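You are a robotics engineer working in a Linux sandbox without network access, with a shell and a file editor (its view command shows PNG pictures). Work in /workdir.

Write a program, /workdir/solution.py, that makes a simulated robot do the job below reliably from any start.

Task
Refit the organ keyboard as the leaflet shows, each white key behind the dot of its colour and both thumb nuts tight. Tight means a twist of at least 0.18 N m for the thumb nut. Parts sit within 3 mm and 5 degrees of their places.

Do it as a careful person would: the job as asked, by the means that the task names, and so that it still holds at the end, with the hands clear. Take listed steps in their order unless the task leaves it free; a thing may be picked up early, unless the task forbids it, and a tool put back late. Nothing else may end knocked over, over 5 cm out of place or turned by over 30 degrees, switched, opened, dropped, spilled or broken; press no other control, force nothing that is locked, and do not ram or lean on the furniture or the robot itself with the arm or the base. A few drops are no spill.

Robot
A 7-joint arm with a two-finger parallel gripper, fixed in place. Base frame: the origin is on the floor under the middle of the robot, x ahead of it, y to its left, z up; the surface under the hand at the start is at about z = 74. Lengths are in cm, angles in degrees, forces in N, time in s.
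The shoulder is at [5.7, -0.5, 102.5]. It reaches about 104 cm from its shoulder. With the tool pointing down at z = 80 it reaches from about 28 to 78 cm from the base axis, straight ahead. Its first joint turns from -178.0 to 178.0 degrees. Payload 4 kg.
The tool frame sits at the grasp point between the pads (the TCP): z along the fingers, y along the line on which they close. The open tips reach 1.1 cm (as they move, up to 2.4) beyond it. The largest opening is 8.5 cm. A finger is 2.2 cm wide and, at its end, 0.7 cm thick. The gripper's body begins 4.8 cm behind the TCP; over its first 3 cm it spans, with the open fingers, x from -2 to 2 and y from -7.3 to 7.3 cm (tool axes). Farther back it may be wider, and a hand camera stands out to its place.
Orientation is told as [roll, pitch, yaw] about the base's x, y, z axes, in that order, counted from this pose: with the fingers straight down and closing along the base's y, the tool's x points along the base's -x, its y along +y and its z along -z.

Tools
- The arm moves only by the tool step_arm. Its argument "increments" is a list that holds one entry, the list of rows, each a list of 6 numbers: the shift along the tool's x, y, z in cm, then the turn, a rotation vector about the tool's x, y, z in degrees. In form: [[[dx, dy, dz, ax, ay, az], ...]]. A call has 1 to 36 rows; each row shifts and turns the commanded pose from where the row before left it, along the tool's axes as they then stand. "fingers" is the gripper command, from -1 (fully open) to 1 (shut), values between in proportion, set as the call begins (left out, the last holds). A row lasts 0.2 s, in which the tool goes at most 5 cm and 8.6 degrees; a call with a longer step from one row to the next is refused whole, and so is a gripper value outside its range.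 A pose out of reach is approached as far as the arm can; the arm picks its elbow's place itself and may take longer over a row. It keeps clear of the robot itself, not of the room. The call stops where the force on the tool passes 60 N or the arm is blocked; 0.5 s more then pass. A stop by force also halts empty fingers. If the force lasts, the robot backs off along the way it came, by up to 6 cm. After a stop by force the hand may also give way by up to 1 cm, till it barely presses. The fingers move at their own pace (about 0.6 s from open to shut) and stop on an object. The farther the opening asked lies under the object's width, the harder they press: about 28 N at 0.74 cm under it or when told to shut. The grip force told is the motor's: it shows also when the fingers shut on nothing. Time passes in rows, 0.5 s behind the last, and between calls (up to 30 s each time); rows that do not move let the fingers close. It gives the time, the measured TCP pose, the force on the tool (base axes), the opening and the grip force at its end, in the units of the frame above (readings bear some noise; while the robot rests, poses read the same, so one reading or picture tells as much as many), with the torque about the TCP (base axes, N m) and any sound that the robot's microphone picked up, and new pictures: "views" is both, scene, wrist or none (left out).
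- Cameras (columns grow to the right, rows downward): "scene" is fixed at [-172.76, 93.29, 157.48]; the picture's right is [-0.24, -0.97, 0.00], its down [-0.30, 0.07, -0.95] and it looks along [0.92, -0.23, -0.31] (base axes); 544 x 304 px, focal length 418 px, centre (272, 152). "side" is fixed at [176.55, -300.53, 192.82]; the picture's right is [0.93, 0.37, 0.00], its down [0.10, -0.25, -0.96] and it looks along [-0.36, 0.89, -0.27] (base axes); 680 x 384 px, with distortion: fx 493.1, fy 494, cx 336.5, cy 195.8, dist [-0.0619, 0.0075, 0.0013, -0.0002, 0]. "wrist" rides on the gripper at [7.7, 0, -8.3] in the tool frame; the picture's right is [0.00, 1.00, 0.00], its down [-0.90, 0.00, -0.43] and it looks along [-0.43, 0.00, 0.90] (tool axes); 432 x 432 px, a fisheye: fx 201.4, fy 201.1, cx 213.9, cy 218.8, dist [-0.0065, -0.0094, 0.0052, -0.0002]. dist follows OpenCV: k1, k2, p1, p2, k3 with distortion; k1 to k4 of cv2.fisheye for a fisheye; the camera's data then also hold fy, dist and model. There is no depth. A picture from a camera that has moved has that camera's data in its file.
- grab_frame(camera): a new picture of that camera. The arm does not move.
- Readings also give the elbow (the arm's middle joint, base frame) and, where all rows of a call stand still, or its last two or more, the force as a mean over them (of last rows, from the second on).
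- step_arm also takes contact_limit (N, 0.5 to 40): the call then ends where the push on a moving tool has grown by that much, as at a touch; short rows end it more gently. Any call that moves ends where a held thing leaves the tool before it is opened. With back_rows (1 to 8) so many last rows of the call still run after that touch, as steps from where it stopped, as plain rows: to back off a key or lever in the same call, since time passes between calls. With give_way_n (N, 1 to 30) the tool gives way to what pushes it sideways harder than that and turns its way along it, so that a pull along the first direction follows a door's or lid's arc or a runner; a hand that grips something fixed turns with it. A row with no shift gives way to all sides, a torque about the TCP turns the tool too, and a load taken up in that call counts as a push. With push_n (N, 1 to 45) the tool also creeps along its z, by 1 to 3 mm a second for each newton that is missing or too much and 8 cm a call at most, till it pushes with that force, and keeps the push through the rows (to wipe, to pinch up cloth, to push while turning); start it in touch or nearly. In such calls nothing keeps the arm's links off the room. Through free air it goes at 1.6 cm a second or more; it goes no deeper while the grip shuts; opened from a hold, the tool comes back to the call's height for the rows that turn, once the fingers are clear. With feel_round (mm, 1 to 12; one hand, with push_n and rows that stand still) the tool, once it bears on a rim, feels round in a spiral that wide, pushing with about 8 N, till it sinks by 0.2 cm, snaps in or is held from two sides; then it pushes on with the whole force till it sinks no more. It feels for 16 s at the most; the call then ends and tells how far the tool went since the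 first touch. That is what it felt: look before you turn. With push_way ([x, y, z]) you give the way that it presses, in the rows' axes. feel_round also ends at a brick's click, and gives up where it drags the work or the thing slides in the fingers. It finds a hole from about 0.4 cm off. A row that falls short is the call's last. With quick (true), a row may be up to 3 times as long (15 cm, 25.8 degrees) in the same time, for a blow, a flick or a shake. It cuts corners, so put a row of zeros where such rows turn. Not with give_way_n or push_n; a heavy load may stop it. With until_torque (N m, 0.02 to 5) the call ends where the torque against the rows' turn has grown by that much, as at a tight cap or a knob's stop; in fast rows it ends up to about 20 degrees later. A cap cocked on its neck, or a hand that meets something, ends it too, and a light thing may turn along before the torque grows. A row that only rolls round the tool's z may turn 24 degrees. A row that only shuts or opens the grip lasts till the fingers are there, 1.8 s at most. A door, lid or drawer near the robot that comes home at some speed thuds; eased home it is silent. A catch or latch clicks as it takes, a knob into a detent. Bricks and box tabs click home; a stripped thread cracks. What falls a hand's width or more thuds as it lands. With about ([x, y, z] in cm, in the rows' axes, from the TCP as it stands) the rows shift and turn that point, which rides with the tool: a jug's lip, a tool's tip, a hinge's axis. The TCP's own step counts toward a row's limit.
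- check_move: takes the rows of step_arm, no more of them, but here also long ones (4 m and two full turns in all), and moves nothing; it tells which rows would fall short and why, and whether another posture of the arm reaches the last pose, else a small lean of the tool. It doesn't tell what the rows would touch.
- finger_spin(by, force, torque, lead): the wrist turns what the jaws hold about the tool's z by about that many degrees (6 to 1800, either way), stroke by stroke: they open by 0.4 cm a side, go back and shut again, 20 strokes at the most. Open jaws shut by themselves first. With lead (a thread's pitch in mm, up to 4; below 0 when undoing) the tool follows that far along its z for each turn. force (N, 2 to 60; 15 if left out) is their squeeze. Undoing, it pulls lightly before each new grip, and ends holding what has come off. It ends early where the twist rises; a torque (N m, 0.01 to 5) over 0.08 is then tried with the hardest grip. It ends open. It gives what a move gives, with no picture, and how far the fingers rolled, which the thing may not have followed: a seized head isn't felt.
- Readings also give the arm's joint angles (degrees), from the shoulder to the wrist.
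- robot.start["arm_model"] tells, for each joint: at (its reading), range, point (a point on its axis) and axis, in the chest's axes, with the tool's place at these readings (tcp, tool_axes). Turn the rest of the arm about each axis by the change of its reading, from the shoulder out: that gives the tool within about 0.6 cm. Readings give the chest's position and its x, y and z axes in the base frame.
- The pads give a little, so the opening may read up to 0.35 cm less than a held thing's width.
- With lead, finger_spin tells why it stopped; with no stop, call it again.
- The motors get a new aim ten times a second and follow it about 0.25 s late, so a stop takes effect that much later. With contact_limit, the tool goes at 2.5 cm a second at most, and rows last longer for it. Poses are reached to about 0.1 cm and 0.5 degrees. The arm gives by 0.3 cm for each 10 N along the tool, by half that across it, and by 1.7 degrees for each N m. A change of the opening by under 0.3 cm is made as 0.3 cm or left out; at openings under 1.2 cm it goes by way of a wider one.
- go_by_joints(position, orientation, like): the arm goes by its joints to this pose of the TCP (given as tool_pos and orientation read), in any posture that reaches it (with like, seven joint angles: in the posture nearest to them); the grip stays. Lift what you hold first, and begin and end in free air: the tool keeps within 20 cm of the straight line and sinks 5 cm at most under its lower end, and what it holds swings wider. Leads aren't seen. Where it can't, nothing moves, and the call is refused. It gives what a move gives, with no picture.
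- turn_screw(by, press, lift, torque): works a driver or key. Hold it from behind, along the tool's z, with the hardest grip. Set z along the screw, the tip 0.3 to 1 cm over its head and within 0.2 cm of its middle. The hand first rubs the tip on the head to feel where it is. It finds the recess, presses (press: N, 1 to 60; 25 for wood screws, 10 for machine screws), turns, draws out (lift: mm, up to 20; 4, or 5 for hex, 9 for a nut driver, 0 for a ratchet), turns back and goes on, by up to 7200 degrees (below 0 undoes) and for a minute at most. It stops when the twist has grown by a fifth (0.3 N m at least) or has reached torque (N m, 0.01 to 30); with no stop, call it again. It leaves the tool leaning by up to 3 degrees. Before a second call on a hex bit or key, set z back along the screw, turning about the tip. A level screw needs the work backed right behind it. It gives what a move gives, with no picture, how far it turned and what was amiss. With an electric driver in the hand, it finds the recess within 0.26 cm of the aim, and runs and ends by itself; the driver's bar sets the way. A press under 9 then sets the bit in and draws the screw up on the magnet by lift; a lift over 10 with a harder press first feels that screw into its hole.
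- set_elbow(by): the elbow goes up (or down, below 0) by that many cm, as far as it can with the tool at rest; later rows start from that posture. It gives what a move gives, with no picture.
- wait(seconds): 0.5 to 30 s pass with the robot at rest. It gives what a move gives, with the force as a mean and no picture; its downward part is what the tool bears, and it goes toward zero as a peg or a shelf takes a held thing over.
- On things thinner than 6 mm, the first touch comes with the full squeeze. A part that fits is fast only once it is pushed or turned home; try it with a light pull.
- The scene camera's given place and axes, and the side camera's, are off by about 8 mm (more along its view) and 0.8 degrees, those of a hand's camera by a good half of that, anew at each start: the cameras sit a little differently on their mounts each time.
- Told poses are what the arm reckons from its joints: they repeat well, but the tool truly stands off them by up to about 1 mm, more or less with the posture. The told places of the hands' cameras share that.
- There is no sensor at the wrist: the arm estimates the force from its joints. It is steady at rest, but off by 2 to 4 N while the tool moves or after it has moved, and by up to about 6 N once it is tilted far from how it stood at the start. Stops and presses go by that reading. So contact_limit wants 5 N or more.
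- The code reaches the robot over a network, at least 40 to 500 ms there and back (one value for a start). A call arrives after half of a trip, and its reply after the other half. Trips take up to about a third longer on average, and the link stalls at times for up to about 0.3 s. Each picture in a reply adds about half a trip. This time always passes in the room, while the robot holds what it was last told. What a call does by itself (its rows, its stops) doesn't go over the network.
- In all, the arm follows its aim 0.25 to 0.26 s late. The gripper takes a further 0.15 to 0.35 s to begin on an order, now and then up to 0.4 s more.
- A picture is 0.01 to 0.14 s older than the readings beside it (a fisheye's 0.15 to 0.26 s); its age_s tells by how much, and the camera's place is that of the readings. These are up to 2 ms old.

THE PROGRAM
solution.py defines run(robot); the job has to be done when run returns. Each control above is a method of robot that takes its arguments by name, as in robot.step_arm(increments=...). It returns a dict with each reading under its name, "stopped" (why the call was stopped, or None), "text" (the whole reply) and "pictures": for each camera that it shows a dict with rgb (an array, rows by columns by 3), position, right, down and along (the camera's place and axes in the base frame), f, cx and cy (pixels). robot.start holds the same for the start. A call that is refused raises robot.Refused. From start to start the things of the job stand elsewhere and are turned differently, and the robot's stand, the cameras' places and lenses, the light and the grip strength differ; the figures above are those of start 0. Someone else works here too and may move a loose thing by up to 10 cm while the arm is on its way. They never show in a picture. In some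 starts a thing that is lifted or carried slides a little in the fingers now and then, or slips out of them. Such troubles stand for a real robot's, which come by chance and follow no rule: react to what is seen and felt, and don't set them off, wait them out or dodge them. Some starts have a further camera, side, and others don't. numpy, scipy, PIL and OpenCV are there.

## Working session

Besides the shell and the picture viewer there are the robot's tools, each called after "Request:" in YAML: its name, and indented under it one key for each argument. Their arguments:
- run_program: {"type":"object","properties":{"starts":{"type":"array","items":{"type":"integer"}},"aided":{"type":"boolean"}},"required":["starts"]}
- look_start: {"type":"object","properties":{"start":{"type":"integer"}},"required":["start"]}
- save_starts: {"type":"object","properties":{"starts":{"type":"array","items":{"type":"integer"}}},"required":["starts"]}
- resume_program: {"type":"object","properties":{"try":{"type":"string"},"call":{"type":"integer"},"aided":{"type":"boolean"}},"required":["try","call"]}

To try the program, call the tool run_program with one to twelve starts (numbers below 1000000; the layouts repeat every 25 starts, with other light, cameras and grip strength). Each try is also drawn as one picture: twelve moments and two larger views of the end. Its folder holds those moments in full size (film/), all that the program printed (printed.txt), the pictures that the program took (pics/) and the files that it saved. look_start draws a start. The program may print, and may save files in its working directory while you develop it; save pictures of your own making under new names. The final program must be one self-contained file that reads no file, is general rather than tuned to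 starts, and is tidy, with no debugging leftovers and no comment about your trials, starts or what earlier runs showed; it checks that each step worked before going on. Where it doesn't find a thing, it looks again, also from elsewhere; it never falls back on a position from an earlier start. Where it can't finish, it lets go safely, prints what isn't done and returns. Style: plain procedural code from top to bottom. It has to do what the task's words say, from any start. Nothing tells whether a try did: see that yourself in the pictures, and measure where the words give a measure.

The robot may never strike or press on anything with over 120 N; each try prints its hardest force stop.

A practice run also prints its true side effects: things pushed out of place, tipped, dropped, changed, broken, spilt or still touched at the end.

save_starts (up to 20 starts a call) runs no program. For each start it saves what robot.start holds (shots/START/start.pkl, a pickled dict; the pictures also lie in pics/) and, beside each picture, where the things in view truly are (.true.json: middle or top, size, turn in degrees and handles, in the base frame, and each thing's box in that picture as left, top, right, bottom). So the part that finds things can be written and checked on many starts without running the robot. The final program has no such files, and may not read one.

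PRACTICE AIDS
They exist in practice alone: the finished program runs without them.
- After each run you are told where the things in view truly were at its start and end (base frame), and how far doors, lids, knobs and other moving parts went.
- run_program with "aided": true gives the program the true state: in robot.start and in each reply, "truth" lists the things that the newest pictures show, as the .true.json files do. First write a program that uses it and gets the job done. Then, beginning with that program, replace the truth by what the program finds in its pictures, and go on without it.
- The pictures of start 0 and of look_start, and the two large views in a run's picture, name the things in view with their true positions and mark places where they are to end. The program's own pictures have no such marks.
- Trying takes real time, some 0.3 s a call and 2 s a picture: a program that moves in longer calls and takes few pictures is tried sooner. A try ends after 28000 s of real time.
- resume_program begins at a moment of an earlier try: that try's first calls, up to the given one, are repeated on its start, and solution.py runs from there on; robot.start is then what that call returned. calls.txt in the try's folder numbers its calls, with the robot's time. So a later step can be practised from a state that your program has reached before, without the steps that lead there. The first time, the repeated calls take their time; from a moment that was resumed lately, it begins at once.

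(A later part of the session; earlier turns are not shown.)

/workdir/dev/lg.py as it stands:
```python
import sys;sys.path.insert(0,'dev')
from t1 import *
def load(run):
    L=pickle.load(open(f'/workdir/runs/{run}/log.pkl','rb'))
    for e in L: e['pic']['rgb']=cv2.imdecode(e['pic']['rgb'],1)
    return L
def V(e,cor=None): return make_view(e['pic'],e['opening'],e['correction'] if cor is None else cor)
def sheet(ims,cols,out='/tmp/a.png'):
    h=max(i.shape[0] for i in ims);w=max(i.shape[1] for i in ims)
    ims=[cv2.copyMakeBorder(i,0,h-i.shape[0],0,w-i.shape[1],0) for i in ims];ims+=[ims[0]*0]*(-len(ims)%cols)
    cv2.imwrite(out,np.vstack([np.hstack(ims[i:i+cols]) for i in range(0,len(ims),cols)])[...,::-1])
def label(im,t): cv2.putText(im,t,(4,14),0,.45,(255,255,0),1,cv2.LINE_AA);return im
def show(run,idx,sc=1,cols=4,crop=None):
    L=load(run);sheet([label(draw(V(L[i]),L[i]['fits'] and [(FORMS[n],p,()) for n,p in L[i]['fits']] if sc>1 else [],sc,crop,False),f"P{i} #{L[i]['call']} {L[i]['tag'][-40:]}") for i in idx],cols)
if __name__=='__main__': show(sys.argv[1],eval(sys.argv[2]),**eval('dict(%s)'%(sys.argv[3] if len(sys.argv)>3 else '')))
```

```bash
cd /workdir && grep ">> bed" runs/009_start2/trace.txt | awk '{print $4,$5,$6,$7,$(NF-2),$NF}' | paste -sd'|' | cut -c1-3000;  awk '/PICK black/{f=1} f{print}' runs/009_start2/trace.txt | sed 's/install\///; s/place_key\///' | grep -v swing | cut -c1-190 | tail -42
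```

```text
[ 53.7 10.75 74.01 -99.12] 0.87|[ 53.7 10.75 74.03 -99.09] 0.86|[ 53.71 10.76 74.02 -99.12] 0.84|[ 53.72 10.76 74.02 -99.13] 0.85|[ 53.7 10.75 74.02 -99.13] 0.85|[ 53.71 10.76 74.03 -99.12] 0.85|[ 53.69 10.75 74.02 -99.11] 0.87|[ 53.69 10.76 74.02 -99.15] 0.89|[ 53.72 10.75 74.01 -99.11] 0.88|[ 53.69 10.77 74.03 -99.09] 0.88|[ 53.71 10.77 74.04 -99.11] 0.88|[ 53.7 10.77 74.01 -99.13] 0.88|[ 53.73 10.76 74.03 -99.11] 0.88|[ 53.7 10.76 74.03 -99.09] 0.87|[ 53.7 10.77 74.01 -99.08] 0.91|[ 53.71 10.78 74.04 ] 0.89|[ 53.68 10.77 74.01 ] 0.87|[ 53.69 10.76 74.03 ] 0.89|[ 53.69 10.76 74.04 ] 0.89|[ 53.71 10.78 74.02 -99.06] 0.89|[ 53.71 10.77 74.03 -99.08] 0.89|[ 53.67 10.76 74.02 -99.11] 0.92|[ 53.69 10.76 74.02 -99.11] 0.91|[ 53.7 10.77 74.03 ] 0.90|[ 53.7 10.76 74.03 -99.11] 0.91|[ 53.68 10.76 74.01 -99.12] 0.88|[ 53.68 10.77 74.02 ] 0.91|[ 53.7 10.75 74.01 -99.12] 0.90|[ 53.7 10.78 74.01 -99.11] 0.89|[ 53.68 10.77 74.04 ] 0.88|[ 53.68 10.76 74.03 ] 0.89|[ 53.69 10.76 74.05 -99.13] 0.90|[ 53.69 10.77 74.01 -99.13] 0.89|[ 53.68 10.76 74.03 ] 0.88|[ 53.68 10.79 74.03 -99.11] 0.88|[ 53.68 10.78 74.04 -99.11] 0.89|[ 53.71 10.77 74.04 ] 0.86|[ 53.67 10.78 74.02 -99.12] 0.93|[ 53.7 10.78 74.01 -99.12] 0.93|[ 53.69 10.76 74.01 -99.09] 0.94|[ 53.7 10.77 74.02 -99.12] 0.92|[ 53.72 10.77 74.01 -99.06] 0.85|[ 53.72 10.75 74.03 ] 0.81|[ 53.72 10.78 74.02 -99.05] 0.76|[ 53.7 10.76 74.03 -99.14] 0.86|[ 53.71 10.77 74.02 -99.07] 0.85|[ 53.69 10.75 74.03 -99.09] 0.86|[ 53.7 10.77 74.05 ] 0.88|[ 53.71 10.77 74.04 -99.16] 0.89|[ 53.71 10.78 74.06 -99.17] 0.89|[ 53.88 10.77 74.07 -99.41] 0.31|[ 54.18 10.71 74.04 -100.49] 0.85|[ 54.16 10.72 74.05 -100.51] 0.84|[ 54.15 10.72 74.03 -100.54] 0.73|[ 54.16 10.71 74.04 -100.48] 0.86|[ 54.17 10.7 74.04 -100.52] 0.84|[ 54.16 10.73 74.04 -100.52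] 0.87|[ 54.16 10.71 74.04 -100.53] 0.83|[ 54.18 10.72 74.04 -100.51] 0.84|[ 54.16 10.7 74.03 -100.51] 0.84|[ 54.19 10.73 74.04 -100.46] 0.79|[ 54.18 10.7 74.04 -100.56] 0.70|[ 54.28 10.69 74.04 -100.73] 0.66|[ 54.24 10.67 74.04 -100.78] 0.71|[ 54.25 10.71 74.04 -100.73] 0.70|[ 54.22 10.69 74.04 -100.68] 0.67|[ 54.2 10.71 74.03 -100.64] 0.75|[ 54.18 10.7 74.03 ] 0.75|[ 54.2 10.69 74.04 -100.64] 0.73|[ 54.25 10.68 74.05 -100.64] 0.69|[ 54.24 10.71 74.06 -100.66] 0.70|[ 54.24 10.68 74.03 -100.65] 0.68|[ 54.27 10.7 74.04 -100.63] 0.74|[ 54.19 10.7 74.05 -100.56] 0.68|[ 54.2 10.7 74.05 -100.49] 0.68|[ 54.16 10.72 74.05 -100.52] 0.80|[ 54.18 10.69 74.04 -100.56] 0.88|[ 54.15 10.69 74.02 -100.55] 0.78|[ 54.18 10.71 74.05 -100.55] 0.85|[ 54.18 10.71 74.04 -100.49] 0.89|[ 54.17 10.71 74.05 -100.49] 0.88|[ 54.17 10.74 74. -100.49] 0.87|[ 54.17 10.71 74.04 -100.51] 0.87|[ 54.17 10.72 74.02 -100.49] 0.85|[ 54.16 10.72 74.03 -100.52] 0.86|[ 54.18 10.7 74.05 -100.56] 0.81|[ 54.18 10.72 74.05 ] 0.87|[ 54.15 10.71 74.04 -100.53] 0.89|[ 54.17 10.7 74.04 -100.54] 0.88|[ 54.16 10.72 74.03 -100.52] 0.87|[ 54.17 10.73 74.04 -100.51] 0.78|[ 54.25 10.7 74.04 -100.72] 0.65|[ 54.23 10.69 74.03 ] 0.70|[ 54.26 10.
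>> ends black [0.02 0.13 0.07 0.01 0.13 0.02]
  #419 t=737 line_up/move p=[57.37 17.5  80.56] pol=[ 19.  54. 151. -10. -18.] w=1.13 F=[-2.2 -1.7  2.9] j3,7=-12,103  
  #420 t=738 line_up/look P136 p=[57.37 17.51 80.55] pol=[ 19.  54. 151. -10. -18.] w=1.13 F=[-2.1 -1.7  3.5] j3,7=-12,103  
>> held black [ -0.08  -1.55   1.57 -25.63   0.64  -0.5 ] share 0.66
>> bed True [  54.16   10.72   74.03   -0.02   -0.04 -100.52] share 0.87
>> ends black [-0.03 -0.93  0.88 -0.04 -0.98 -0.19]
  #421 t=740 line_up/move p=[58.04 17.38 80.47] pol=[ 18.  55. 152. -13. -22.] w=1.13 F=[-4.1 -1.4  8.6] j3,7=-3,93  
  #422 t=741 line_up/look P137 p=[58.05 17.38 80.48] pol=[ 18.  55. 151. -13. -22.] w=1.13 F=[-4.  -1.4  8.6] j3,7=-2,93  
>> held black [ -0.1   -2.13   1.75 -28.11   0.67  -0.57] share 0.60
>> bed True [  54.17   10.73   74.04   -0.03   -0.01 -100.51] share 0.78
>> ends black [-0.04 -0.68  0.5  -0.02 -0.7  -0.06]
  #423 t=743 line_up/move p=[58.69 17.3  80.4 ] pol=[ 18.  55. 152. -14. -25.] w=1.13 F=[-4.2 -2.1  9.2] j3,7=6,84  
  #424 t=744 line_up/look P138 p=[58.68 17.3  80.4 ] pol=[ 18.  55. 152. -14. -25.] w=1.13 F=[-4.2 -2.1  9.1] j3,7=6,84  
>> held black [ -0.09  -1.82   1.72 -27.93   0.85  -0.27] share 0.75
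>> bed True [  54.25   10.7    74.04    0.03   -0.03 -100.72] share 0.65
>> ends black [-0.07  0.27  0.16 -0.14  0.27  0.33]
  #425 t=745 line_up/move p=[58.7 17.3 80.4] pol=[ 18.  55. 152. -14. -25.] w=1.13 F=[-1.4 -1.4 11.3] j3,7=6,84  
  #426 t=746 line_up/look P139 p=[58.67 17.29 80.41] pol=[ 18.  55. 152. -14. -25.] w=1.13 F=[-1.3 -1.4 11.2] j3,7=6,84  
>> held black [ -0.09  -2.73   1.97 -30.76   0.86  -0.48] share 0.44
>> bed True [  54.23   10.69   74.03    0.03   -0.03 -100.7 ] share 0.70
>> ends black [-0.07 -0.64  0.26 -0.1  -0.65 -0.18]
  #427 t=748 line_up/move p=[58.94 17.2  80.37] pol=[ 18.  56. 152. -15. -26.] w=1.13 F=[-5.5 -0.8 12.5] j3,7=10,80  
  #428 t=749 line_up/look P140 p=[58.99 17.15 80.38] pol=[ 18.  56. 152. -15. -26.] w=1.13 F=[-5.3 -0.8 12.6] j3,7=10,80  
>> held black [ -0.12  -2.74   2.06 -30.37   1.06  -0.69] share 0.42
>> bed True [  54.26   10.67   74.04    0.03   -0.02 -100.75] share 0.73
>> ends black [-0.08 -0.34  0.1  -0.02 -0.34  0.03]
  #429 t=751 line_up/move p=[59.24 17.08 80.4 ] pol=[ 18.  56. 152. -15. -26.] w=1.13 F=[-6.6 -0.5 14.8] j3,7=11,80  
  #430 t=752 line_up/look P141 p=[59.25 17.12 80.41] pol=[ 18.  56. 152. -15. -26.] w=1.13 F=[-6.4 -0.6 14.8] j3,7=11,80  
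>> held black [ -0.14  -1.56   1.61 -28.72   1.16  -0.79] share 0.46
>> bed True [  54.28   10.71   74.04   -0.01   -0.04 -100.72] share 0.68
>> ends black [-0.04  1.18  0.1  -0.03  1.18  0.49]
  #431 t=754 move p=[59.24 17.16 80.37] pol=[ 18.  56. 152. -16. -27.] w=1.13 F=[-2.4 -1.7  0.8] j3,7=12,79 stopped in row 9: the force on the tool changed by as much as was aske 
  #432 t=755 look P142 p=[59.26 17.12 80.35] pol=[ 18.  56. 152. -16. -27.] w=1.13 F=[-2.3 -1.8  0.5] j3,7=12,79  
>> held black [ -0.13  -1.48   1.6  -27.71   1.2   -0.73] share 0.51
>> ends black [-0.05  1.27  1.46  0.    1.26  2.11]
  #433 t=757 move p=[59.25 17.09 81.29] pol=[ 18.  56. 152. -16. -27.] w=1.13 F=[-2.3 -1.4  0.3] j3,7=9,81  
  #434 t=759 set_fingers p=[59.26 17.1  81.3 ] pol=[ 18.  56. 152. -16. -27.] w=1.51 F=[-2.3 -1.6  0.6] j3,7=9,81  
  #435 t=761 move p=[59.28 17.11 83.35] pol=[ 18.  56. 152. -16. -27.] w=1.51 F=[-2.3 -1.2  1.4] j3,7=5,86  
  #436 t=763 set_fingers p=[59.29 17.11 83.35] pol=[ 18.  56. 152. -16. -27.] w=5.05 F=[-2.4 -1.2  1.3] j3,7=5,86  
  #437 t=764 look P143 p=[59.29 17.11 83.37] pol=[ 18.  56. 152. -16. -27.] w=5.05 F=[-2.3 -1.3  1.5] j3,7=5,86  
>> bed True [  54.23   10.7    74.04    0.01   -0.04 -100.64] share 0.68
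>> SEATED black False share 0.45
```

```bash
cd /workdir && awk '/SEATED pink/{f=1} f{print}' runs/009_start2/trace.txt | sed 's/install\///; s/place_key\///' | grep -v swing | grep -v "look P" | cut -c1-150 | head -48; python3 dev/lg.py 009_start2 "[80,81,82,83,84,85,86,88]" "sc=2,cols=4,crop=(100,50,330,370)"
```

```text
>> SEATED pink True share 0.97
  #287 t=536 pick_up/set_fingers p=[52.77  2.53 82.15] pol=[  3.  47. 168.   0.  -1.] w=2.64 F=[-2.  -1.3 -0.4] j3,7=39,-162  
  #292 t=550 pick_up/straighten_arm p=[ 58.97 -12.78  84.7 ] pol=[-14.  54. 112.   0.   0.] w=2.64 F=[-3.1 -1.1  0.2] j3,7=-7,108  
  #293 t=552 pick_up/move p=[ 59.   -12.84  80.5 ] pol=[-14.  55. 112.   0.   0.] w=2.64 F=[-2.2  0.3 -1.1] j3,7=-6,108  
  #295 t=555 pick_up/move p=[ 58.99 -12.76  79.41] pol=[-14.  55. 112.   0.  -0.] w=2.64 F=[-2.  -0.4  0.6] j3,7=-6,107  
  #296 t=557 pick_up/move p=[ 58.96 -12.85  77.39] pol=[-14.  54. 112.  -0.   0.] w=2.64 F=[-1.   0.2 -0.5] j3,7=-6,107  
  #297 t=559 pick_up/set_fingers p=[ 58.95 -12.84  77.39] pol=[-14.  54. 112.  -0.   0.] w=1.13 F=[-0.7 -0.1 -0.3] j3,7=-6,107  
  #298 t=561 pick_up/move p=[ 59.05 -12.83  80.42] pol=[-14.  55. 112.  -0.   0.] w=1.13 F=[-1.  -0.8 -0.1] j3,7=-7,107  
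>> held black [-0.01 -0.01  0.13  0.31  0.    0.04] share 0.93
>> PICK black True
  #304 t=571 line_up/move p=[57.02 17.62 83.06] pol=[ 19.  54. 152.   0.   1.] w=1.13 F=[-1.  -1.6  0. ] j3,7=-25,136  
>> held black [-0.   -0.44  0.21  2.1   0.15  0.09] share 0.88
>> bed True [ 53.72  10.77  74.01  -0.06  -0.   -99.06] share 0.85
>> ends black [-0.05 -0.42 -0.03 -0.08 -0.43  0.28]
  #306 t=574 line_up/move p=[57.51 17.59 82.97] pol=[ 19.  54. 152.   1.   2.] w=1.13 F=[-1.6 -1.6 -0.2] j3,7=-25,137  
>> held black [ 0.02 -0.71 -0.32  3.55  0.22  0.23] share 0.82
>> bed True [ 53.72  10.75  74.03  -0.07   0.   -99.1 ] share 0.81
>> ends black [ 0.   -0.27 -0.68  0.   -0.27 -0.29]
  #308 t=576 line_up/move p=[57.94 17.42 83.55] pol=[ 19.  55. 152.   2.   3.] w=1.13 F=[-0.9 -1.5 -0.1] j3,7=-26,139  
>> held black [-0.04 -0.02  0.62 -4.17 -0.03 -0.31] share 0.86
>> bed True [ 53.72  10.78  74.02  -0.04   0.01 -99.05] share 0.76
>> ends black [-0.05  0.81  1.69  0.06  0.69  0.04]
  #310 t=579 line_up/move p=[56.8  17.67 82.5 ] pol=[ 19.  54. 152.  -2.  -4.] w=1.13 F=[-1.7 -1.   0.2] j3,7=-23,132  
>> held black [ 0.03  0.22 -0.12  2.73 -0.09  0.32] share 0.85
>> bed True [ 53.7   10.76  74.03  -0.05  -0.   -99.14] share 0.86
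>> ends black [ 0.05  0.33 -1.42 -0.06  0.24 -0.01]
  #312 t=582 line_up/move p=[56.93 17.65 83.44] pol=[ 19.  54. 151.   1.   2.] w=1.13 F=[-1.6 -1.5  0.7] j3,7=-26,137  
>> held black [-0.02 -0.26  0.31 -1.5   0.19 -0.22] share 0.86
>> bed True [ 53.71  10.77  74.02  -0.05   0.   -99.07] share 0.85
>> ends black [-0.08 -0.42  0.9   0.05 -0.45  0.04]
  #314 t=584 line_up/move p=[57.19 17.62 82.87] pol=[ 19.  54. 152.  -1.  -1.] w=1.13 F=[-1.6 -1.3  1.6] j3,7=-24,134  
>> held black [-0.04 -0.08  0.74 -6.08  0.1  -0.46] share 0.90
>> bed True [ 53.69  10.75  74.03  -0.06   0.01 -99.09] share 0.86
>> ends black [-0.08  0.23  0.94 -0.01  0.19 -0.04]
  #316 t=587 line_up/move p=[56.68 17.64 80.84] pol=[ 19.  54. 152.  -3.  -5.] w=1.13 F=[-2.3 -0.3  0.9] j3,7=-21,129  
>> held black [ -0.07  -0.81   1.64 -16.27  -0.07  -0.7 ] share 0.81
>> bed True [ 53.7   10.77  74.05  -0.15  -0.06 -99.1 ] share 0.88
>> ends black [-0.03 -0.79  1.8   0.02 -0.98 -0.3 ]
  #318 t=590 line_up/move p=[56.63 17.65 80.58] pol=[ 19.  54. 153.  -6. -11.] w=1.13 F=[-2.7 -1.8  2.6] j3,7=-16,122 stopped in row 5: the force on t
>> held black [ -0.09  -1.09   1.53 -21.1    0.55  -0.84] share 0.82
>> bed True [ 53.71  10.77  74.04  -0.03  -0.03 -99.16] share 0.89
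>> ends black [-0.04 -0.83  1.25 -0.09 -0.95 -0.43]
  #320 t=592 line_up/move p=[56.52 17.75 80.48] pol=[ 19.  54. 152.  -9. -15.] w=1.13 F=[-4.3 -1.6 -0.1] j3,7=-10,114 stopped in row 4: the force on t
>> held black [ -0.11  -1.55   1.72 -23.07   1.16  -0.94] share 0.72
>> bed True [ 53.71  10.78  74.06  -0.06  -0.01 -99.17] share 0.89
>> ends black [-0.06 -1.37  0.96 -0.1  -1.42 -0.1 ]
  #322 t=595 line_up/move p=[56.64 17.72 80.53] pol=[ 19.  54. 153.  -9. -17.] w=1.13 F=[-0.5 -1.1  1.6] j3,7=-8,111 stopped in row 4: the force on th
>> held black [ -0.03   0.13   0.95 -24.33   0.76  -0.79] share 0.68
```

View /tmp/a.png

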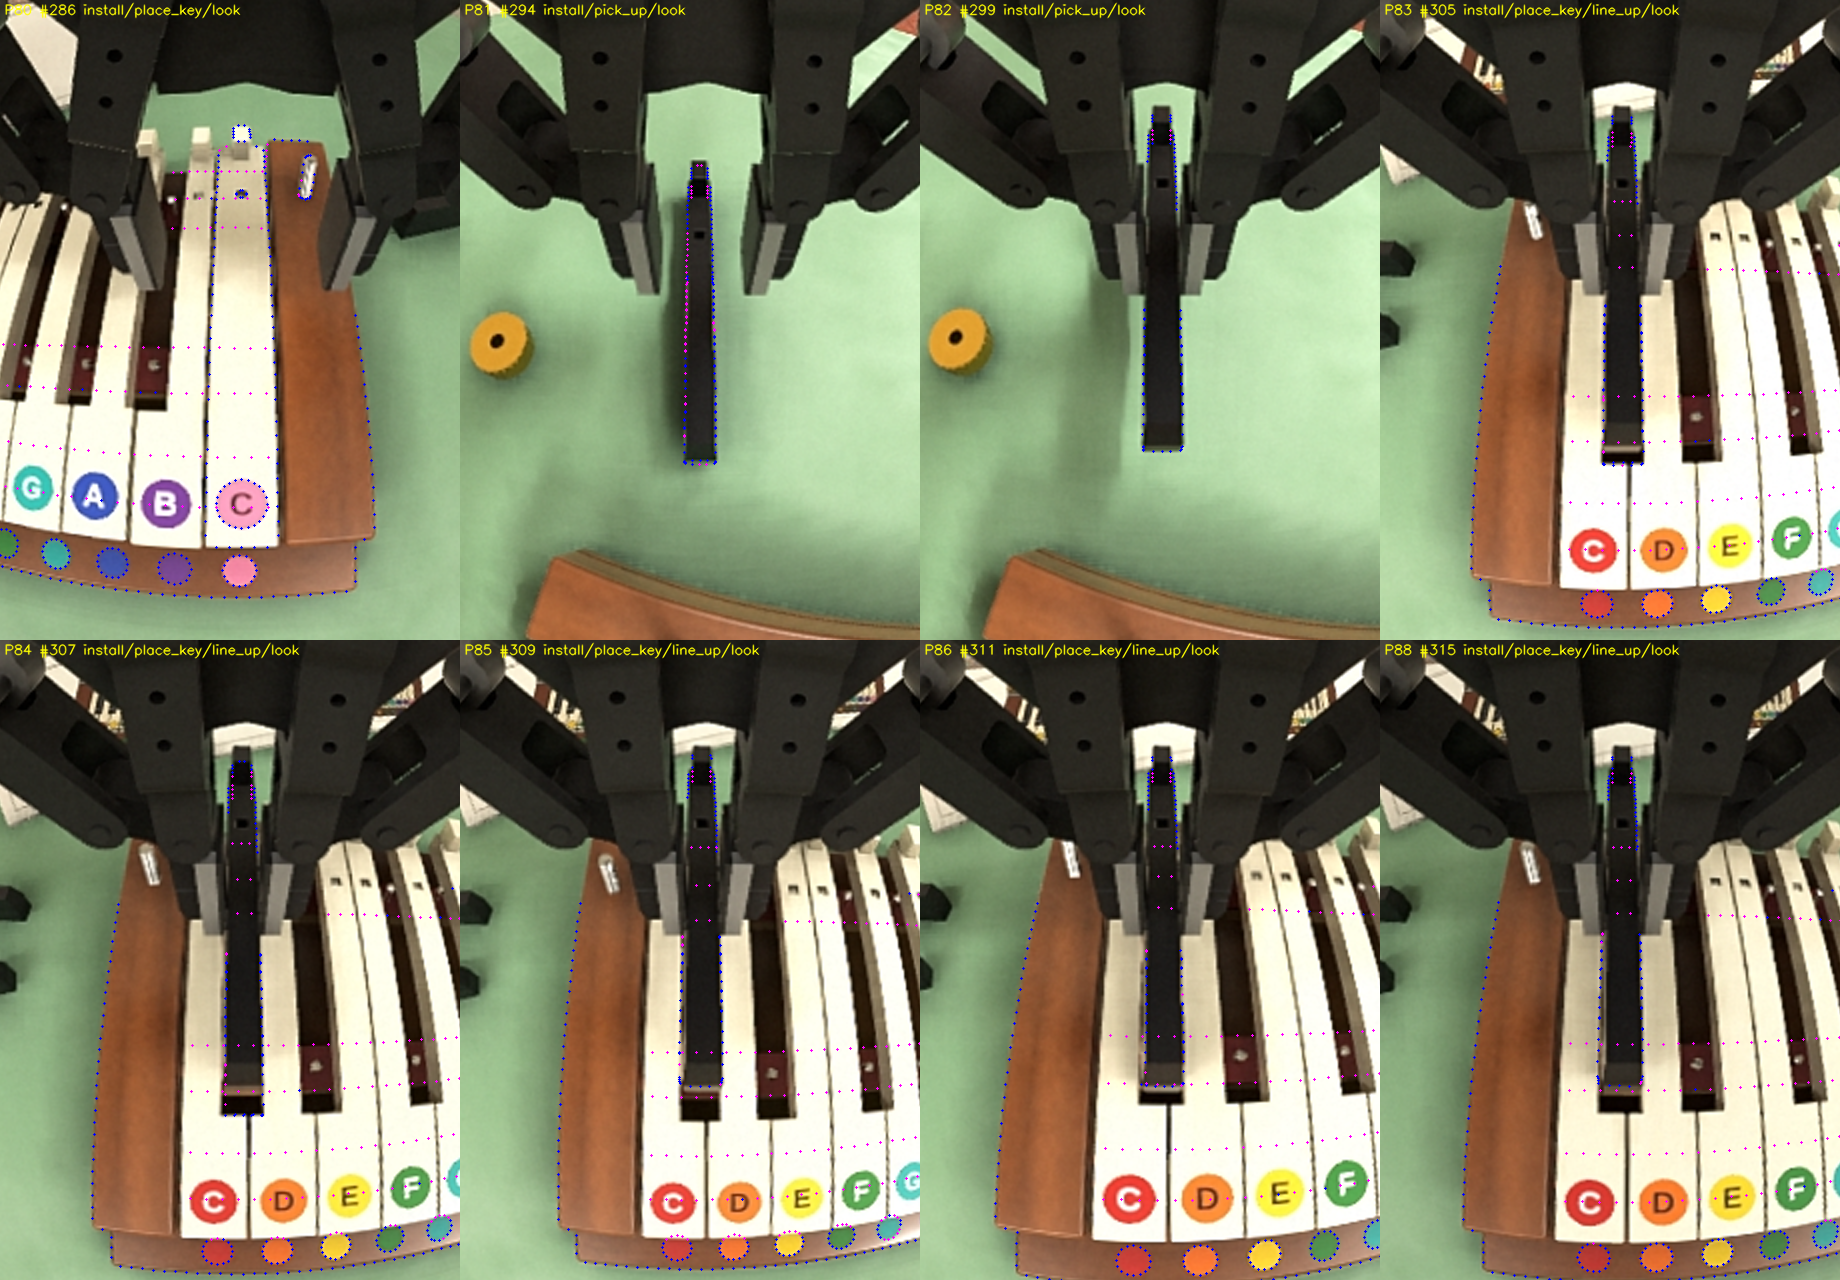

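```bash
cd /workdir && wc -l src/*.py dev/*.py && ls runs
```

```text
  221 src/a_shapes.py
  125 src/b_vision.py
  165 src/c_detect.py
  133 src/d_motion.py
  140 src/e_survey.py
  147 src/f_handle.py
   76 src/g_fit.py
   49 dev/ba.py
   48 dev/ba2.py
   63 dev/bedfit.py
   13 dev/cal1.py
   14 dev/cal2.py
   44 dev/cal3.py
   33 dev/geo.py
   52 dev/hook.py
   14 dev/hy.py
   11 dev/keyview.py
   24 dev/keyview2.py
   15 dev/lg.py
   17 dev/maps.py
   16 dev/mont.py
   19 dev/ov.py
   33 dev/t1.py
   32 dev/t2.py
   25 dev/t3.py
   10 dev/t4.py
   31 dev/x1.py
   43 dev/x2.py
   27 dev/x3.py
   27 dev/x4.py
    8 dev/x5.py
   34 dev/xbase.py
 1709 total
002_start1
004_start0
005_start20
006_start20
007_start20
008_start10
008_start18
008_start19
008_start2
009_start2
```

```bash
cd /workdir && cat src/a_shapes.py src/b_vision.py
```

```text
"""Refit the organ keyboard: white keys from left to right, black keys, rail, thumb nuts.

Every pose is found by fitting a part's drawn edges to the hand camera's picture.
Lengths are in cm. Poses are 4 x 4 matrices. A part's own frame lies in the middle
of its underside, with y along it (towards a key's tail) and z up.
"""
import cv2
import numpy as np
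from scipy import fft
from scipy.optimize import least_squares
from scipy.spatial.transform import Rotation

# ---------------------------------------------------------------- dimensions

TABLE_Z = 74.0                           # nominal; measured again by touch
TIP = 2.4                                # fingertips beyond the TCP, jaws nearly shut
ARM_AXIS = np.array([6.0, 0.0])          # the first joint's axis
TOOL_DOWN = np.diag([-1.0, 1.0, -1.0, 1.0])

PITCH = 2.35                             # from one white key to the next
SLOTS = ([-9.4 + 1.41 * (i + 0.5) for i in range(5)]
         + [-2.35 + 9.4 / 7 * (i + 0.5) for i in range(7)] + [3.5 * PITCH])   # x of the rear pins
WHITE_SLOTS = [0, 2, 4, 5, 7, 9, 11, 12]
BLACK_SLOTS = [1, 3, 6, 8, 10]
SHANKS = [1.31] * 3 + [1.243] * 4 + [2.25]
COLOURS = ["red", "orange", "yellow", "green", "teal", "blue", "purple", "pink"]
DOT_RGB = np.array([[235, 45, 40], [255, 135, 45], [255, 230, 60], [75, 150, 60],
                    [65, 190, 170], [70, 85, 180], [150, 80, 160], [255, 155, 175]], float)
PIN_Y = 6.12                             # the row of rear pins and studs
STUD_X = 11.15
DOT_Y, DOT_Z = -9.3, 1.49
BASE_Z, FELT_Z, CHEEK_Z, STUD_Z = 1.45, 2.44, 3.74, 6.0
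KEY_HEIGHT, BLACK_HEIGHT, RAIL_HEIGHT, NUT_HEIGHT = 1.2, 2.2, 1.0, 1.5
WHITE_HOLE_Y, BLACK_HOLE_Y = 5.35, 3.0

# ---------------------------------------------------------------- poses


def frame(x=0.0, y=0.0, z=0.0, yaw=0.0):
    pose = np.eye(4)
    pose[:3, :3] = Rotation.from_euler("z", yaw, degrees=True).as_matrix()
    pose[:3, 3] = x, y, z
    return pose


def twist(six):
    """The pose made of a shift (cm) and a rotation vector (degrees)."""
    pose = np.eye(4)
    pose[:3, :3] = Rotation.from_rotvec(np.asarray(six[3:6], float), degrees=True).as_matrix()
    pose[:3, 3] = six[:3]
    return pose


def untwist(pose):
    return np.r_[pose[:3, 3], Rotation.from_matrix(pose[:3, :3]).as_rotvec(degrees=True)]


def inverse(pose):
    back = np.eye(4)
    back[:3, :3] = pose[:3, :3].T
    back[:3, 3] = -pose[:3, :3].T @ pose[:3, 3]
    return back


def apply(pose, points):
    return np.asarray(points, float) @ pose[:3, :3].T + pose[:3, 3]


def unit(v):
    return v / (np.linalg.norm(v, axis=-1, keepdims=True) + 1e-12)


def wrap(angle):
    return (angle + 180.0) % 360.0 - 180.0


def yaw_of(pose):
    return np.degrees(np.arctan2(-pose[0, 1], pose[1, 1]))


def raised(pose, dz):
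    return frame(z=dz) @ pose


# ---------------------------------------------------------------- shapes
# A shape is a list of convex solids, which hide what lies behind them, and a
# table of edge points: place, direction, outward normal, the normals of the two
# faces that meet there, the colour step from outside to inside, a weight, and
# whether the edge shows only against the background.

LIGHTER, DARKER, ANY_STEP = (1, 1, 1), (-1, -1, -1), (0, 0, 0)
TO_FELT, TO_WOOD, TO_METAL, TO_BRASS = (1, -1.8, 0), (1, -0.8, 0), (0.5, 0, 1), (1, -0.3, -1)
WOOD_RGB = np.array([150, 85, 50])


def rectangle(x0, x1, y0, y1, z):
    return np.array([[x0, y0, z], [x1, y0, z], [x1, y1, z], [x0, y1, z]], float)


def circle(x, y, z, radius, n=16):
    angle = (np.arange(n) + 0.5) * 2 * np.pi / n
    return np.stack([x + radius * np.cos(angle), y + radius * np.sin(angle), np.full(n, z)], 1)


def solid(bottom, top):
    """A convex solid between two counter-clockwise polygons; its planes are sides, bottom, top."""
    normals = unit(np.cross(np.roll(bottom, -1, 0) - bottom, top - bottom))
    normals = np.vstack([normals, [0, 0, -1], [0, 0, 1]])
    offsets = (normals * np.vstack([bottom, bottom[0], top[0]])).sum(1)
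    return {"bottom": bottom, "top": top, "normals": normals, "offsets": offsets}


def box(x0, x1, y0, y1, z0, z1):
    x0, x1 = sorted((x0, x1))
    y0, y1 = sorted((y0, y1))
    return solid(rectangle(x0, x1, y0, y1, z0), rectangle(x0, x1, y0, y1, z1))


def edge(a, b, outward, face_a, face_b, step, weight, gap=0.45, skyline=False):
    length = np.linalg.norm(b - a)
    inset = min(0.15, length / 3)
    n = max(1, int(length / gap))
    along = inset + (np.arange(n) + 0.5) / n * (length - 2 * inset)
    rest = np.r_[unit(b - a), outward, face_a, face_b, step, weight, skyline]
    return np.hstack([a + along[:, None] * unit(b - a), np.tile(rest, (n, 1))])


def marks(polygon, step, weight=1.0, sides=None, gap=0.45):
    """The rim of a level patch, which shows whenever the patch is seen from above."""
    rows = []
    for i in range(len(polygon)) if sides is None else sides:
        a, b = polygon[i], polygon[(i + 1) % len(polygon)]
        rows.append(edge(a, b, unit(np.cross(b - a, [0, 0, 1])), [0, 0, 1], [0, 0, 0], step, weight, gap))
    return np.vstack(rows)


def disc(x, y, z, radius, step, weight=1.0, n=16):
    return marks(circle(x, y, z, radius / np.cos(np.pi / n), n), step, weight, gap=9)


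def outline(solids, step, weight=1.0, skyline=True, gap=0.45):
    """The edges of solids, which show where they bound them in the picture."""
    rows = []
    for s in solids:
        n, faces = len(s["top"]), s["normals"]
        for i in range(n):
            j = (i + 1) % n
            for a, b, other in ((s["bottom"][i], s["bottom"][j], faces[n]), (s["top"][i], s["top"][j], faces[n + 1]),
                                (s["bottom"][j], s["top"][j], faces[j])):
                rows.append(edge(a, b, unit(faces[i] + other), faces[i], other, step, weight, gap, skyline))
    return np.vstack(rows)


def shape(solids, *edges):
    return {"solids": solids, "edges": np.vstack(edges) if edges else np.zeros((0, 20))}


def shank_x(i):
    """How far white key i's shank lies to the right of its head."""
    return SLOTS[WHITE_SLOTS[i]] - (i - 3.5) * PITCH


def white_shape(i):
    x, head = shank_x(i), PITCH / 2 - 0.05
    left, right = x - SHANKS[i] / 2, x + SHANKS[i] / 2
    corners = [(-head, -8.95), (head, -8.95), (head, -4.45), (right, -4.45), (right, 8.95),
               (left, 8.95), (left, -4.45), (-head, -4.45)]
    top = np.array([[cx, cy, KEY_HEIGHT] for cx, cy in corners])
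    sides = [k for k in range(8) if np.linalg.norm(top[k] - top[(k + 1) % 8]) > 0.25]
    solids = [box(-head, head, -8.95, -4.45, 0, KEY_HEIGHT), box(left, right, -4.45, 8.95, 0, KEY_HEIGHT),
              box(x - 0.4, x + 0.4, 7.65, 8.95, KEY_HEIGHT, 2.5)]
    hole = rectangle(x - 0.23, x + 0.23, WHITE_HOLE_Y - 0.23, WHITE_HOLE_Y + 0.23, KEY_HEIGHT)
    return shape(solids, marks(top, LIGHTER, sides=sides), marks(solids[2]["top"], LIGHTER, gap=0.3),
                 marks(hole, DARKER, 1.5, gap=0.2), disc(0, -7.54, KEY_HEIGHT + 0.03, 0.79, DOT_RGB[i] - 255, 1.3, 24))


def black_shape():
    solids = [box(-0.55, 0.55, -6.58, 6.58, 0, KEY_HEIGHT),
              solid(rectangle(-0.55, 0.55, -6.58, 0.55, KEY_HEIGHT), rectangle(-0.47, 0.47, -6.1, 0.55, 2.15)),
              box(-0.38, 0.38, 5.35, 6.58, KEY_HEIGHT, 2.46)]
    return shape(solids, outline(solids, DARKER, gap=0.3))


def rail_shape():
    bar = box(-0.8, 0.8, -12.4, 12.4, 0, RAIL_HEIGHT)
    holes = [disc(0, y, RAIL_HEIGHT, 0.355, DARKER, 1.5, 12) for y in (-STUD_X, STUD_X)]
    return shape([bar], marks(bar["top"], ANY_STEP), *holes)


def nut_shape():
    head = solid(circle(0, 0, 0.5, 1.3), circle(0, 0, NUT_HEIGHT, 1.3))
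    collar = solid(circle(0, 0, 0, 0.8), circle(0, 0, 0.5, 0.8))
    return shape([head, collar], disc(0, 0, NUT_HEIGHT, 1.28, TO_BRASS, 1.0, 32), disc(0, 0, NUT_HEIGHT, 0.3, DARKER, 1.0, 12))


def bed_shape():
    base = box(-12.56, 12.56, -10.37, 10.27, 0, 1.37)
    cheeks = [box(s * 9.65, s * 12.56, -8.16, 10.27, 1.37, 3.67) for s in (-1, 1)]
    felts = [box(-9.65, 9.65, y - 0.9, y + 0.9, 2.3, FELT_Z) for y in (-5.98, -1.78, PIN_Y)]
    studs = [solid(circle(s * STUD_X, PIN_Y, 3.67, 0.27), circle(s * STUD_X, PIN_Y, 5.85, 0.27)) for s in (-1, 1)]
    dots = [disc((i - 3.5) * PITCH, DOT_Y, DOT_Z, 0.6, DOT_RGB[i] - WOOD_RGB, 1.5) for i in range(8)]
    along_felts = outline(felts, TO_FELT, 0.6, False, 0.6)
    return shape([base] + cheeks + felts + studs, outline([base] + cheeks, TO_WOOD, 0.7),
                 along_felts[abs(along_felts[:, 3]) > 0.9], outline(studs, TO_METAL, 0.5, False), *dots)


def hand_shape(opening):
    """What the gripper hides, in the tool frame, with a margin."""
    tip = TIP + 0.25 - 1.2 * (opening / 8.5) ** 3
    solids = [box(-3.6, 3.6, -7.5, 7.5, -12, -6.1)]
    for s in (-1, 1):
        solids.append(box(-1.3, 1.3, s * (opening / 2 - 0.12), s * (opening / 2 + 1.6), tip - 5, tip))
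        solids.append(box(-2.0, 2.0, s * (opening / 3 + 0.2), s * (opening / 2 + 4.2), -7, tip - 3.8))
    return shape(solids)


WHITES = [white_shape(i) for i in range(8)]
BLACK, RAIL, NUT, BED = black_shape(), rail_shape(), nut_shape(), bed_shape()
FORMS = dict(zip(COLOURS, WHITES), black=BLACK, rail=RAIL, nut=NUT, bed=BED)
HALF_SIZES = dict(dict.fromkeys(COLOURS, (1.1, 8.95)), black=(0.55, 6.6), rail=(0.8, 12.4), nut=(1.3, 1.3), bed=(12.6, 10.35))

# ---------------------------------------------------------------- the hand camera
# A view holds a picture, the camera's pose and what the gripper hides in it.

MOUNT = twist([7.705, 0, -8.288, 0, -25.58, 0]) @ frame(yaw=90)     # the camera's told place on the tool


def make_view(picture, opening, correction):
    told = np.eye(4)
    axes = np.array([picture["right"], picture["down"], picture["along"]], float).T
    told[:3, :3] = Rotation.from_matrix(axes).as_matrix()
    told[:3, 3] = picture["position"]
    return {"rgb": picture["rgb"].astype(np.float32), "told": told, "camera": told @ correction,
            "tool": told @ inverse(MOUNT), "hand": hand_shape(opening), "dist": np.array(picture["dist"], float),
            "focal": np.array([picture["f"], picture["fy"]]), "centre": np.array([picture["cx"], picture["cy"]])}


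def lens(view, points):
    """Pixels of points given in the camera's frame."""
    radius = np.hypot(points[..., 0], points[..., 1]) + 1e-12
    angle = np.arctan2(radius, points[..., 2])
    bent = angle * np.polyval(np.r_[view["dist"][::-1], 1.0], angle ** 2)
    return points[..., :2] * (bent / radius)[..., None] * view["focal"] + view["centre"]


def project(view, points):
    return lens(view, apply(inverse(view["camera"]), points))


def in_picture(view, pixels, margin=6):
    height, width = view["rgb"].shape[:2]
    return ((np.linalg.norm(pixels - view["centre"], axis=-1) < 0.51 * width - margin)
            & (pixels.min(-1) > margin) & (pixels[..., 0] < width - margin) & (pixels[..., 1] < height - margin))


def colours_at(view, pixels):
    pixels = np.asarray(pixels, np.float32)
    flat = pixels.reshape(-1, pixels.shape[-2], 2)
    found = cv2.remap(view["rgb"], flat, None, cv2.INTER_LINEAR, borderMode=cv2.BORDER_REPLICATE)
    return found.reshape(pixels.shape[:-1] + (3,))


def blocked(form, pose, eye, points, reach=1.0):
    """Which sight lines from the eye pass through a shape, up to `reach` times the way to the points."""
    back = inverse(pose)
    eye = apply(back, eye)
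    rays = apply(back, points) - eye
    hit = np.zeros(rays.shape[:-1], bool)
    for s in form["solids"]:
        rate = rays @ s["normals"].T
        with np.errstate(divide="ignore", invalid="ignore"):
            crossing = (s["offsets"] - s["normals"] @ eye) / rate
        enter = np.where(rate < 0, crossing, 0).max(-1)
        leave = np.where(rate >= 0, crossing, reach).min(-1)
        hit |= enter < np.minimum(leave, reach)
    return hit


def visible_edges(view, form, pose, others=()):
    """The shape's edge points that the view can show, and their outward directions across the sight line."""
    edges, eye = form["edges"], view["camera"][:3, 3]
    sight = apply(inverse(pose), eye) - edges[:, :3]
    facing_a, facing_b = (sight * edges[:, 9:12]).sum(1) > 0, (sight * edges[:, 12:15]).sum(1) > 0
    edges, sight = edges[facing_a != facing_b], sight[facing_a != facing_b]
    across = unit(np.cross(edges[:, 3:6], sight))
    across *= np.sign((across * edges[:, 6:9]).sum(1))[:, None]
    pixel = np.linalg.norm(sight, axis=1, keepdims=True) / view["focal"][0]
    points, outside = apply(pose, edges[:, :3]), apply(pose, edges[:, :3] + 2 * pixel * across)
    inside = apply(pose, edges[:, :3] - 2 * pixel * across)
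    shown = in_picture(view, project(view, points)) & ~blocked(form, pose, eye, points, 0.993)
    shown &= ~((edges[:, 19] > 0) & blocked(form, pose, eye, outside, 9.0))
    shown &= ~blocked(view["hand"], view["tool"], eye, points, 0.99)
    for other, place in others:
        shown &= ~blocked(other, place, eye, outside, 0.99) & ~blocked(other, place, eye, inside, 0.99)
    return edges[shown], across[shown]


def find_edges(view, pose, edges, across, radius):
    """Search the picture across each edge point, within `radius` pixels, for a colour step of the right sign."""
    pixels = project(view, apply(pose, edges[:, :3]))
    along = unit(project(view, apply(pose, edges[:, :3] + 0.01 * edges[:, 3:6])) - pixels)
    normal = along[:, ::-1] * [-1, 1]
    normal *= np.sign((normal * (project(view, apply(pose, edges[:, :3] + 0.01 * across)) - pixels)).sum(1))[:, None]
    offsets = np.arange(-round(3 * radius) - 8, round(3 * radius) + 9) / 3.0
    line = pixels[:, None] + offsets[None, :, None] * normal[:, None]
    profile = sum(colours_at(view, line + shift * along[:, None]) for shift in (-0.7, 0, 0.7)) / 3
    steps, offsets = profile[:, :-4] - profile[:, 4:], offsets[2:-2]
    size = np.clip((steps * unit(edges[:, None, 15:18])).sum(2), 0, None)
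    size = np.where(edges[:, 15:18].any(1)[:, None], size, np.linalg.norm(steps, axis=2))
    peak = (size >= np.roll(size, 1, 1)) & (size >= np.roll(size, -1, 1)) & (abs(offsets) <= radius)
    rank = peak * np.sqrt(size) * np.exp(-0.5 * (offsets / radius) ** 2)
    best = rank.argmax(1)
    strength = size[np.arange(len(best)), best] * rank.any(1)
    mass = np.clip(size - 0.55 * strength[:, None], 0, None) * (abs(offsets - offsets[best][:, None]) < 1.8)
    found = (mass * offsets).sum(1) / (mass.sum(1) + 1e-9)
    weight = edges[:, 18] * np.clip((strength - 6) / 10, 0, 1)
    return pixels + found[:, None] * normal, normal, weight


def fit(view, form, start, spread, others=(), radii=(4, 3, 2, 1.5, 1.5)):
    """The pose near `start` at which the shape's edges lie on the picture's.

    `spread` tells how far it may differ from `start`: three shifts and three turns in the
    shape's own axes. Returns the pose and the share of its visible edges that were found.
    """
    spread, change, share = np.asarray(spread, float), np.zeros(6), 0.0
    to_camera = inverse(view["camera"]) @ start
    for radius in radii:
        pose = start @ twist(change)
        edges, across = visible_edges(view, form, pose, others)
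        if len(edges) < 12:
            return start, 0.0
        target, normal, weight = find_edges(view, pose, edges, across, radius)

        def misses(six):
            return ((lens(view, apply(to_camera @ twist(six), edges[:, :3])) - target) * normal).sum(1)

        slopes = np.stack([(misses(change + 1e-3 * e) - misses(change)) / 1e-3 for e in np.eye(6)], 1)
        for scale in (0.6 * radius, 0.4 * radius, 0.3 * radius, 0.3 * radius):
            miss = misses(change)
            trust = (weight / 0.5) ** 2 / (1 + (miss / scale) ** 2)
            change -= np.linalg.solve(slopes.T @ (trust[:, None] * slopes) + np.diag(spread ** -2),
                                      slopes.T @ (trust * miss) + change / spread ** 2)
        share = float(np.mean((weight > 0.2) / (1 + (misses(change) / 0.8) ** 4)))
    return start @ twist(change), share
```

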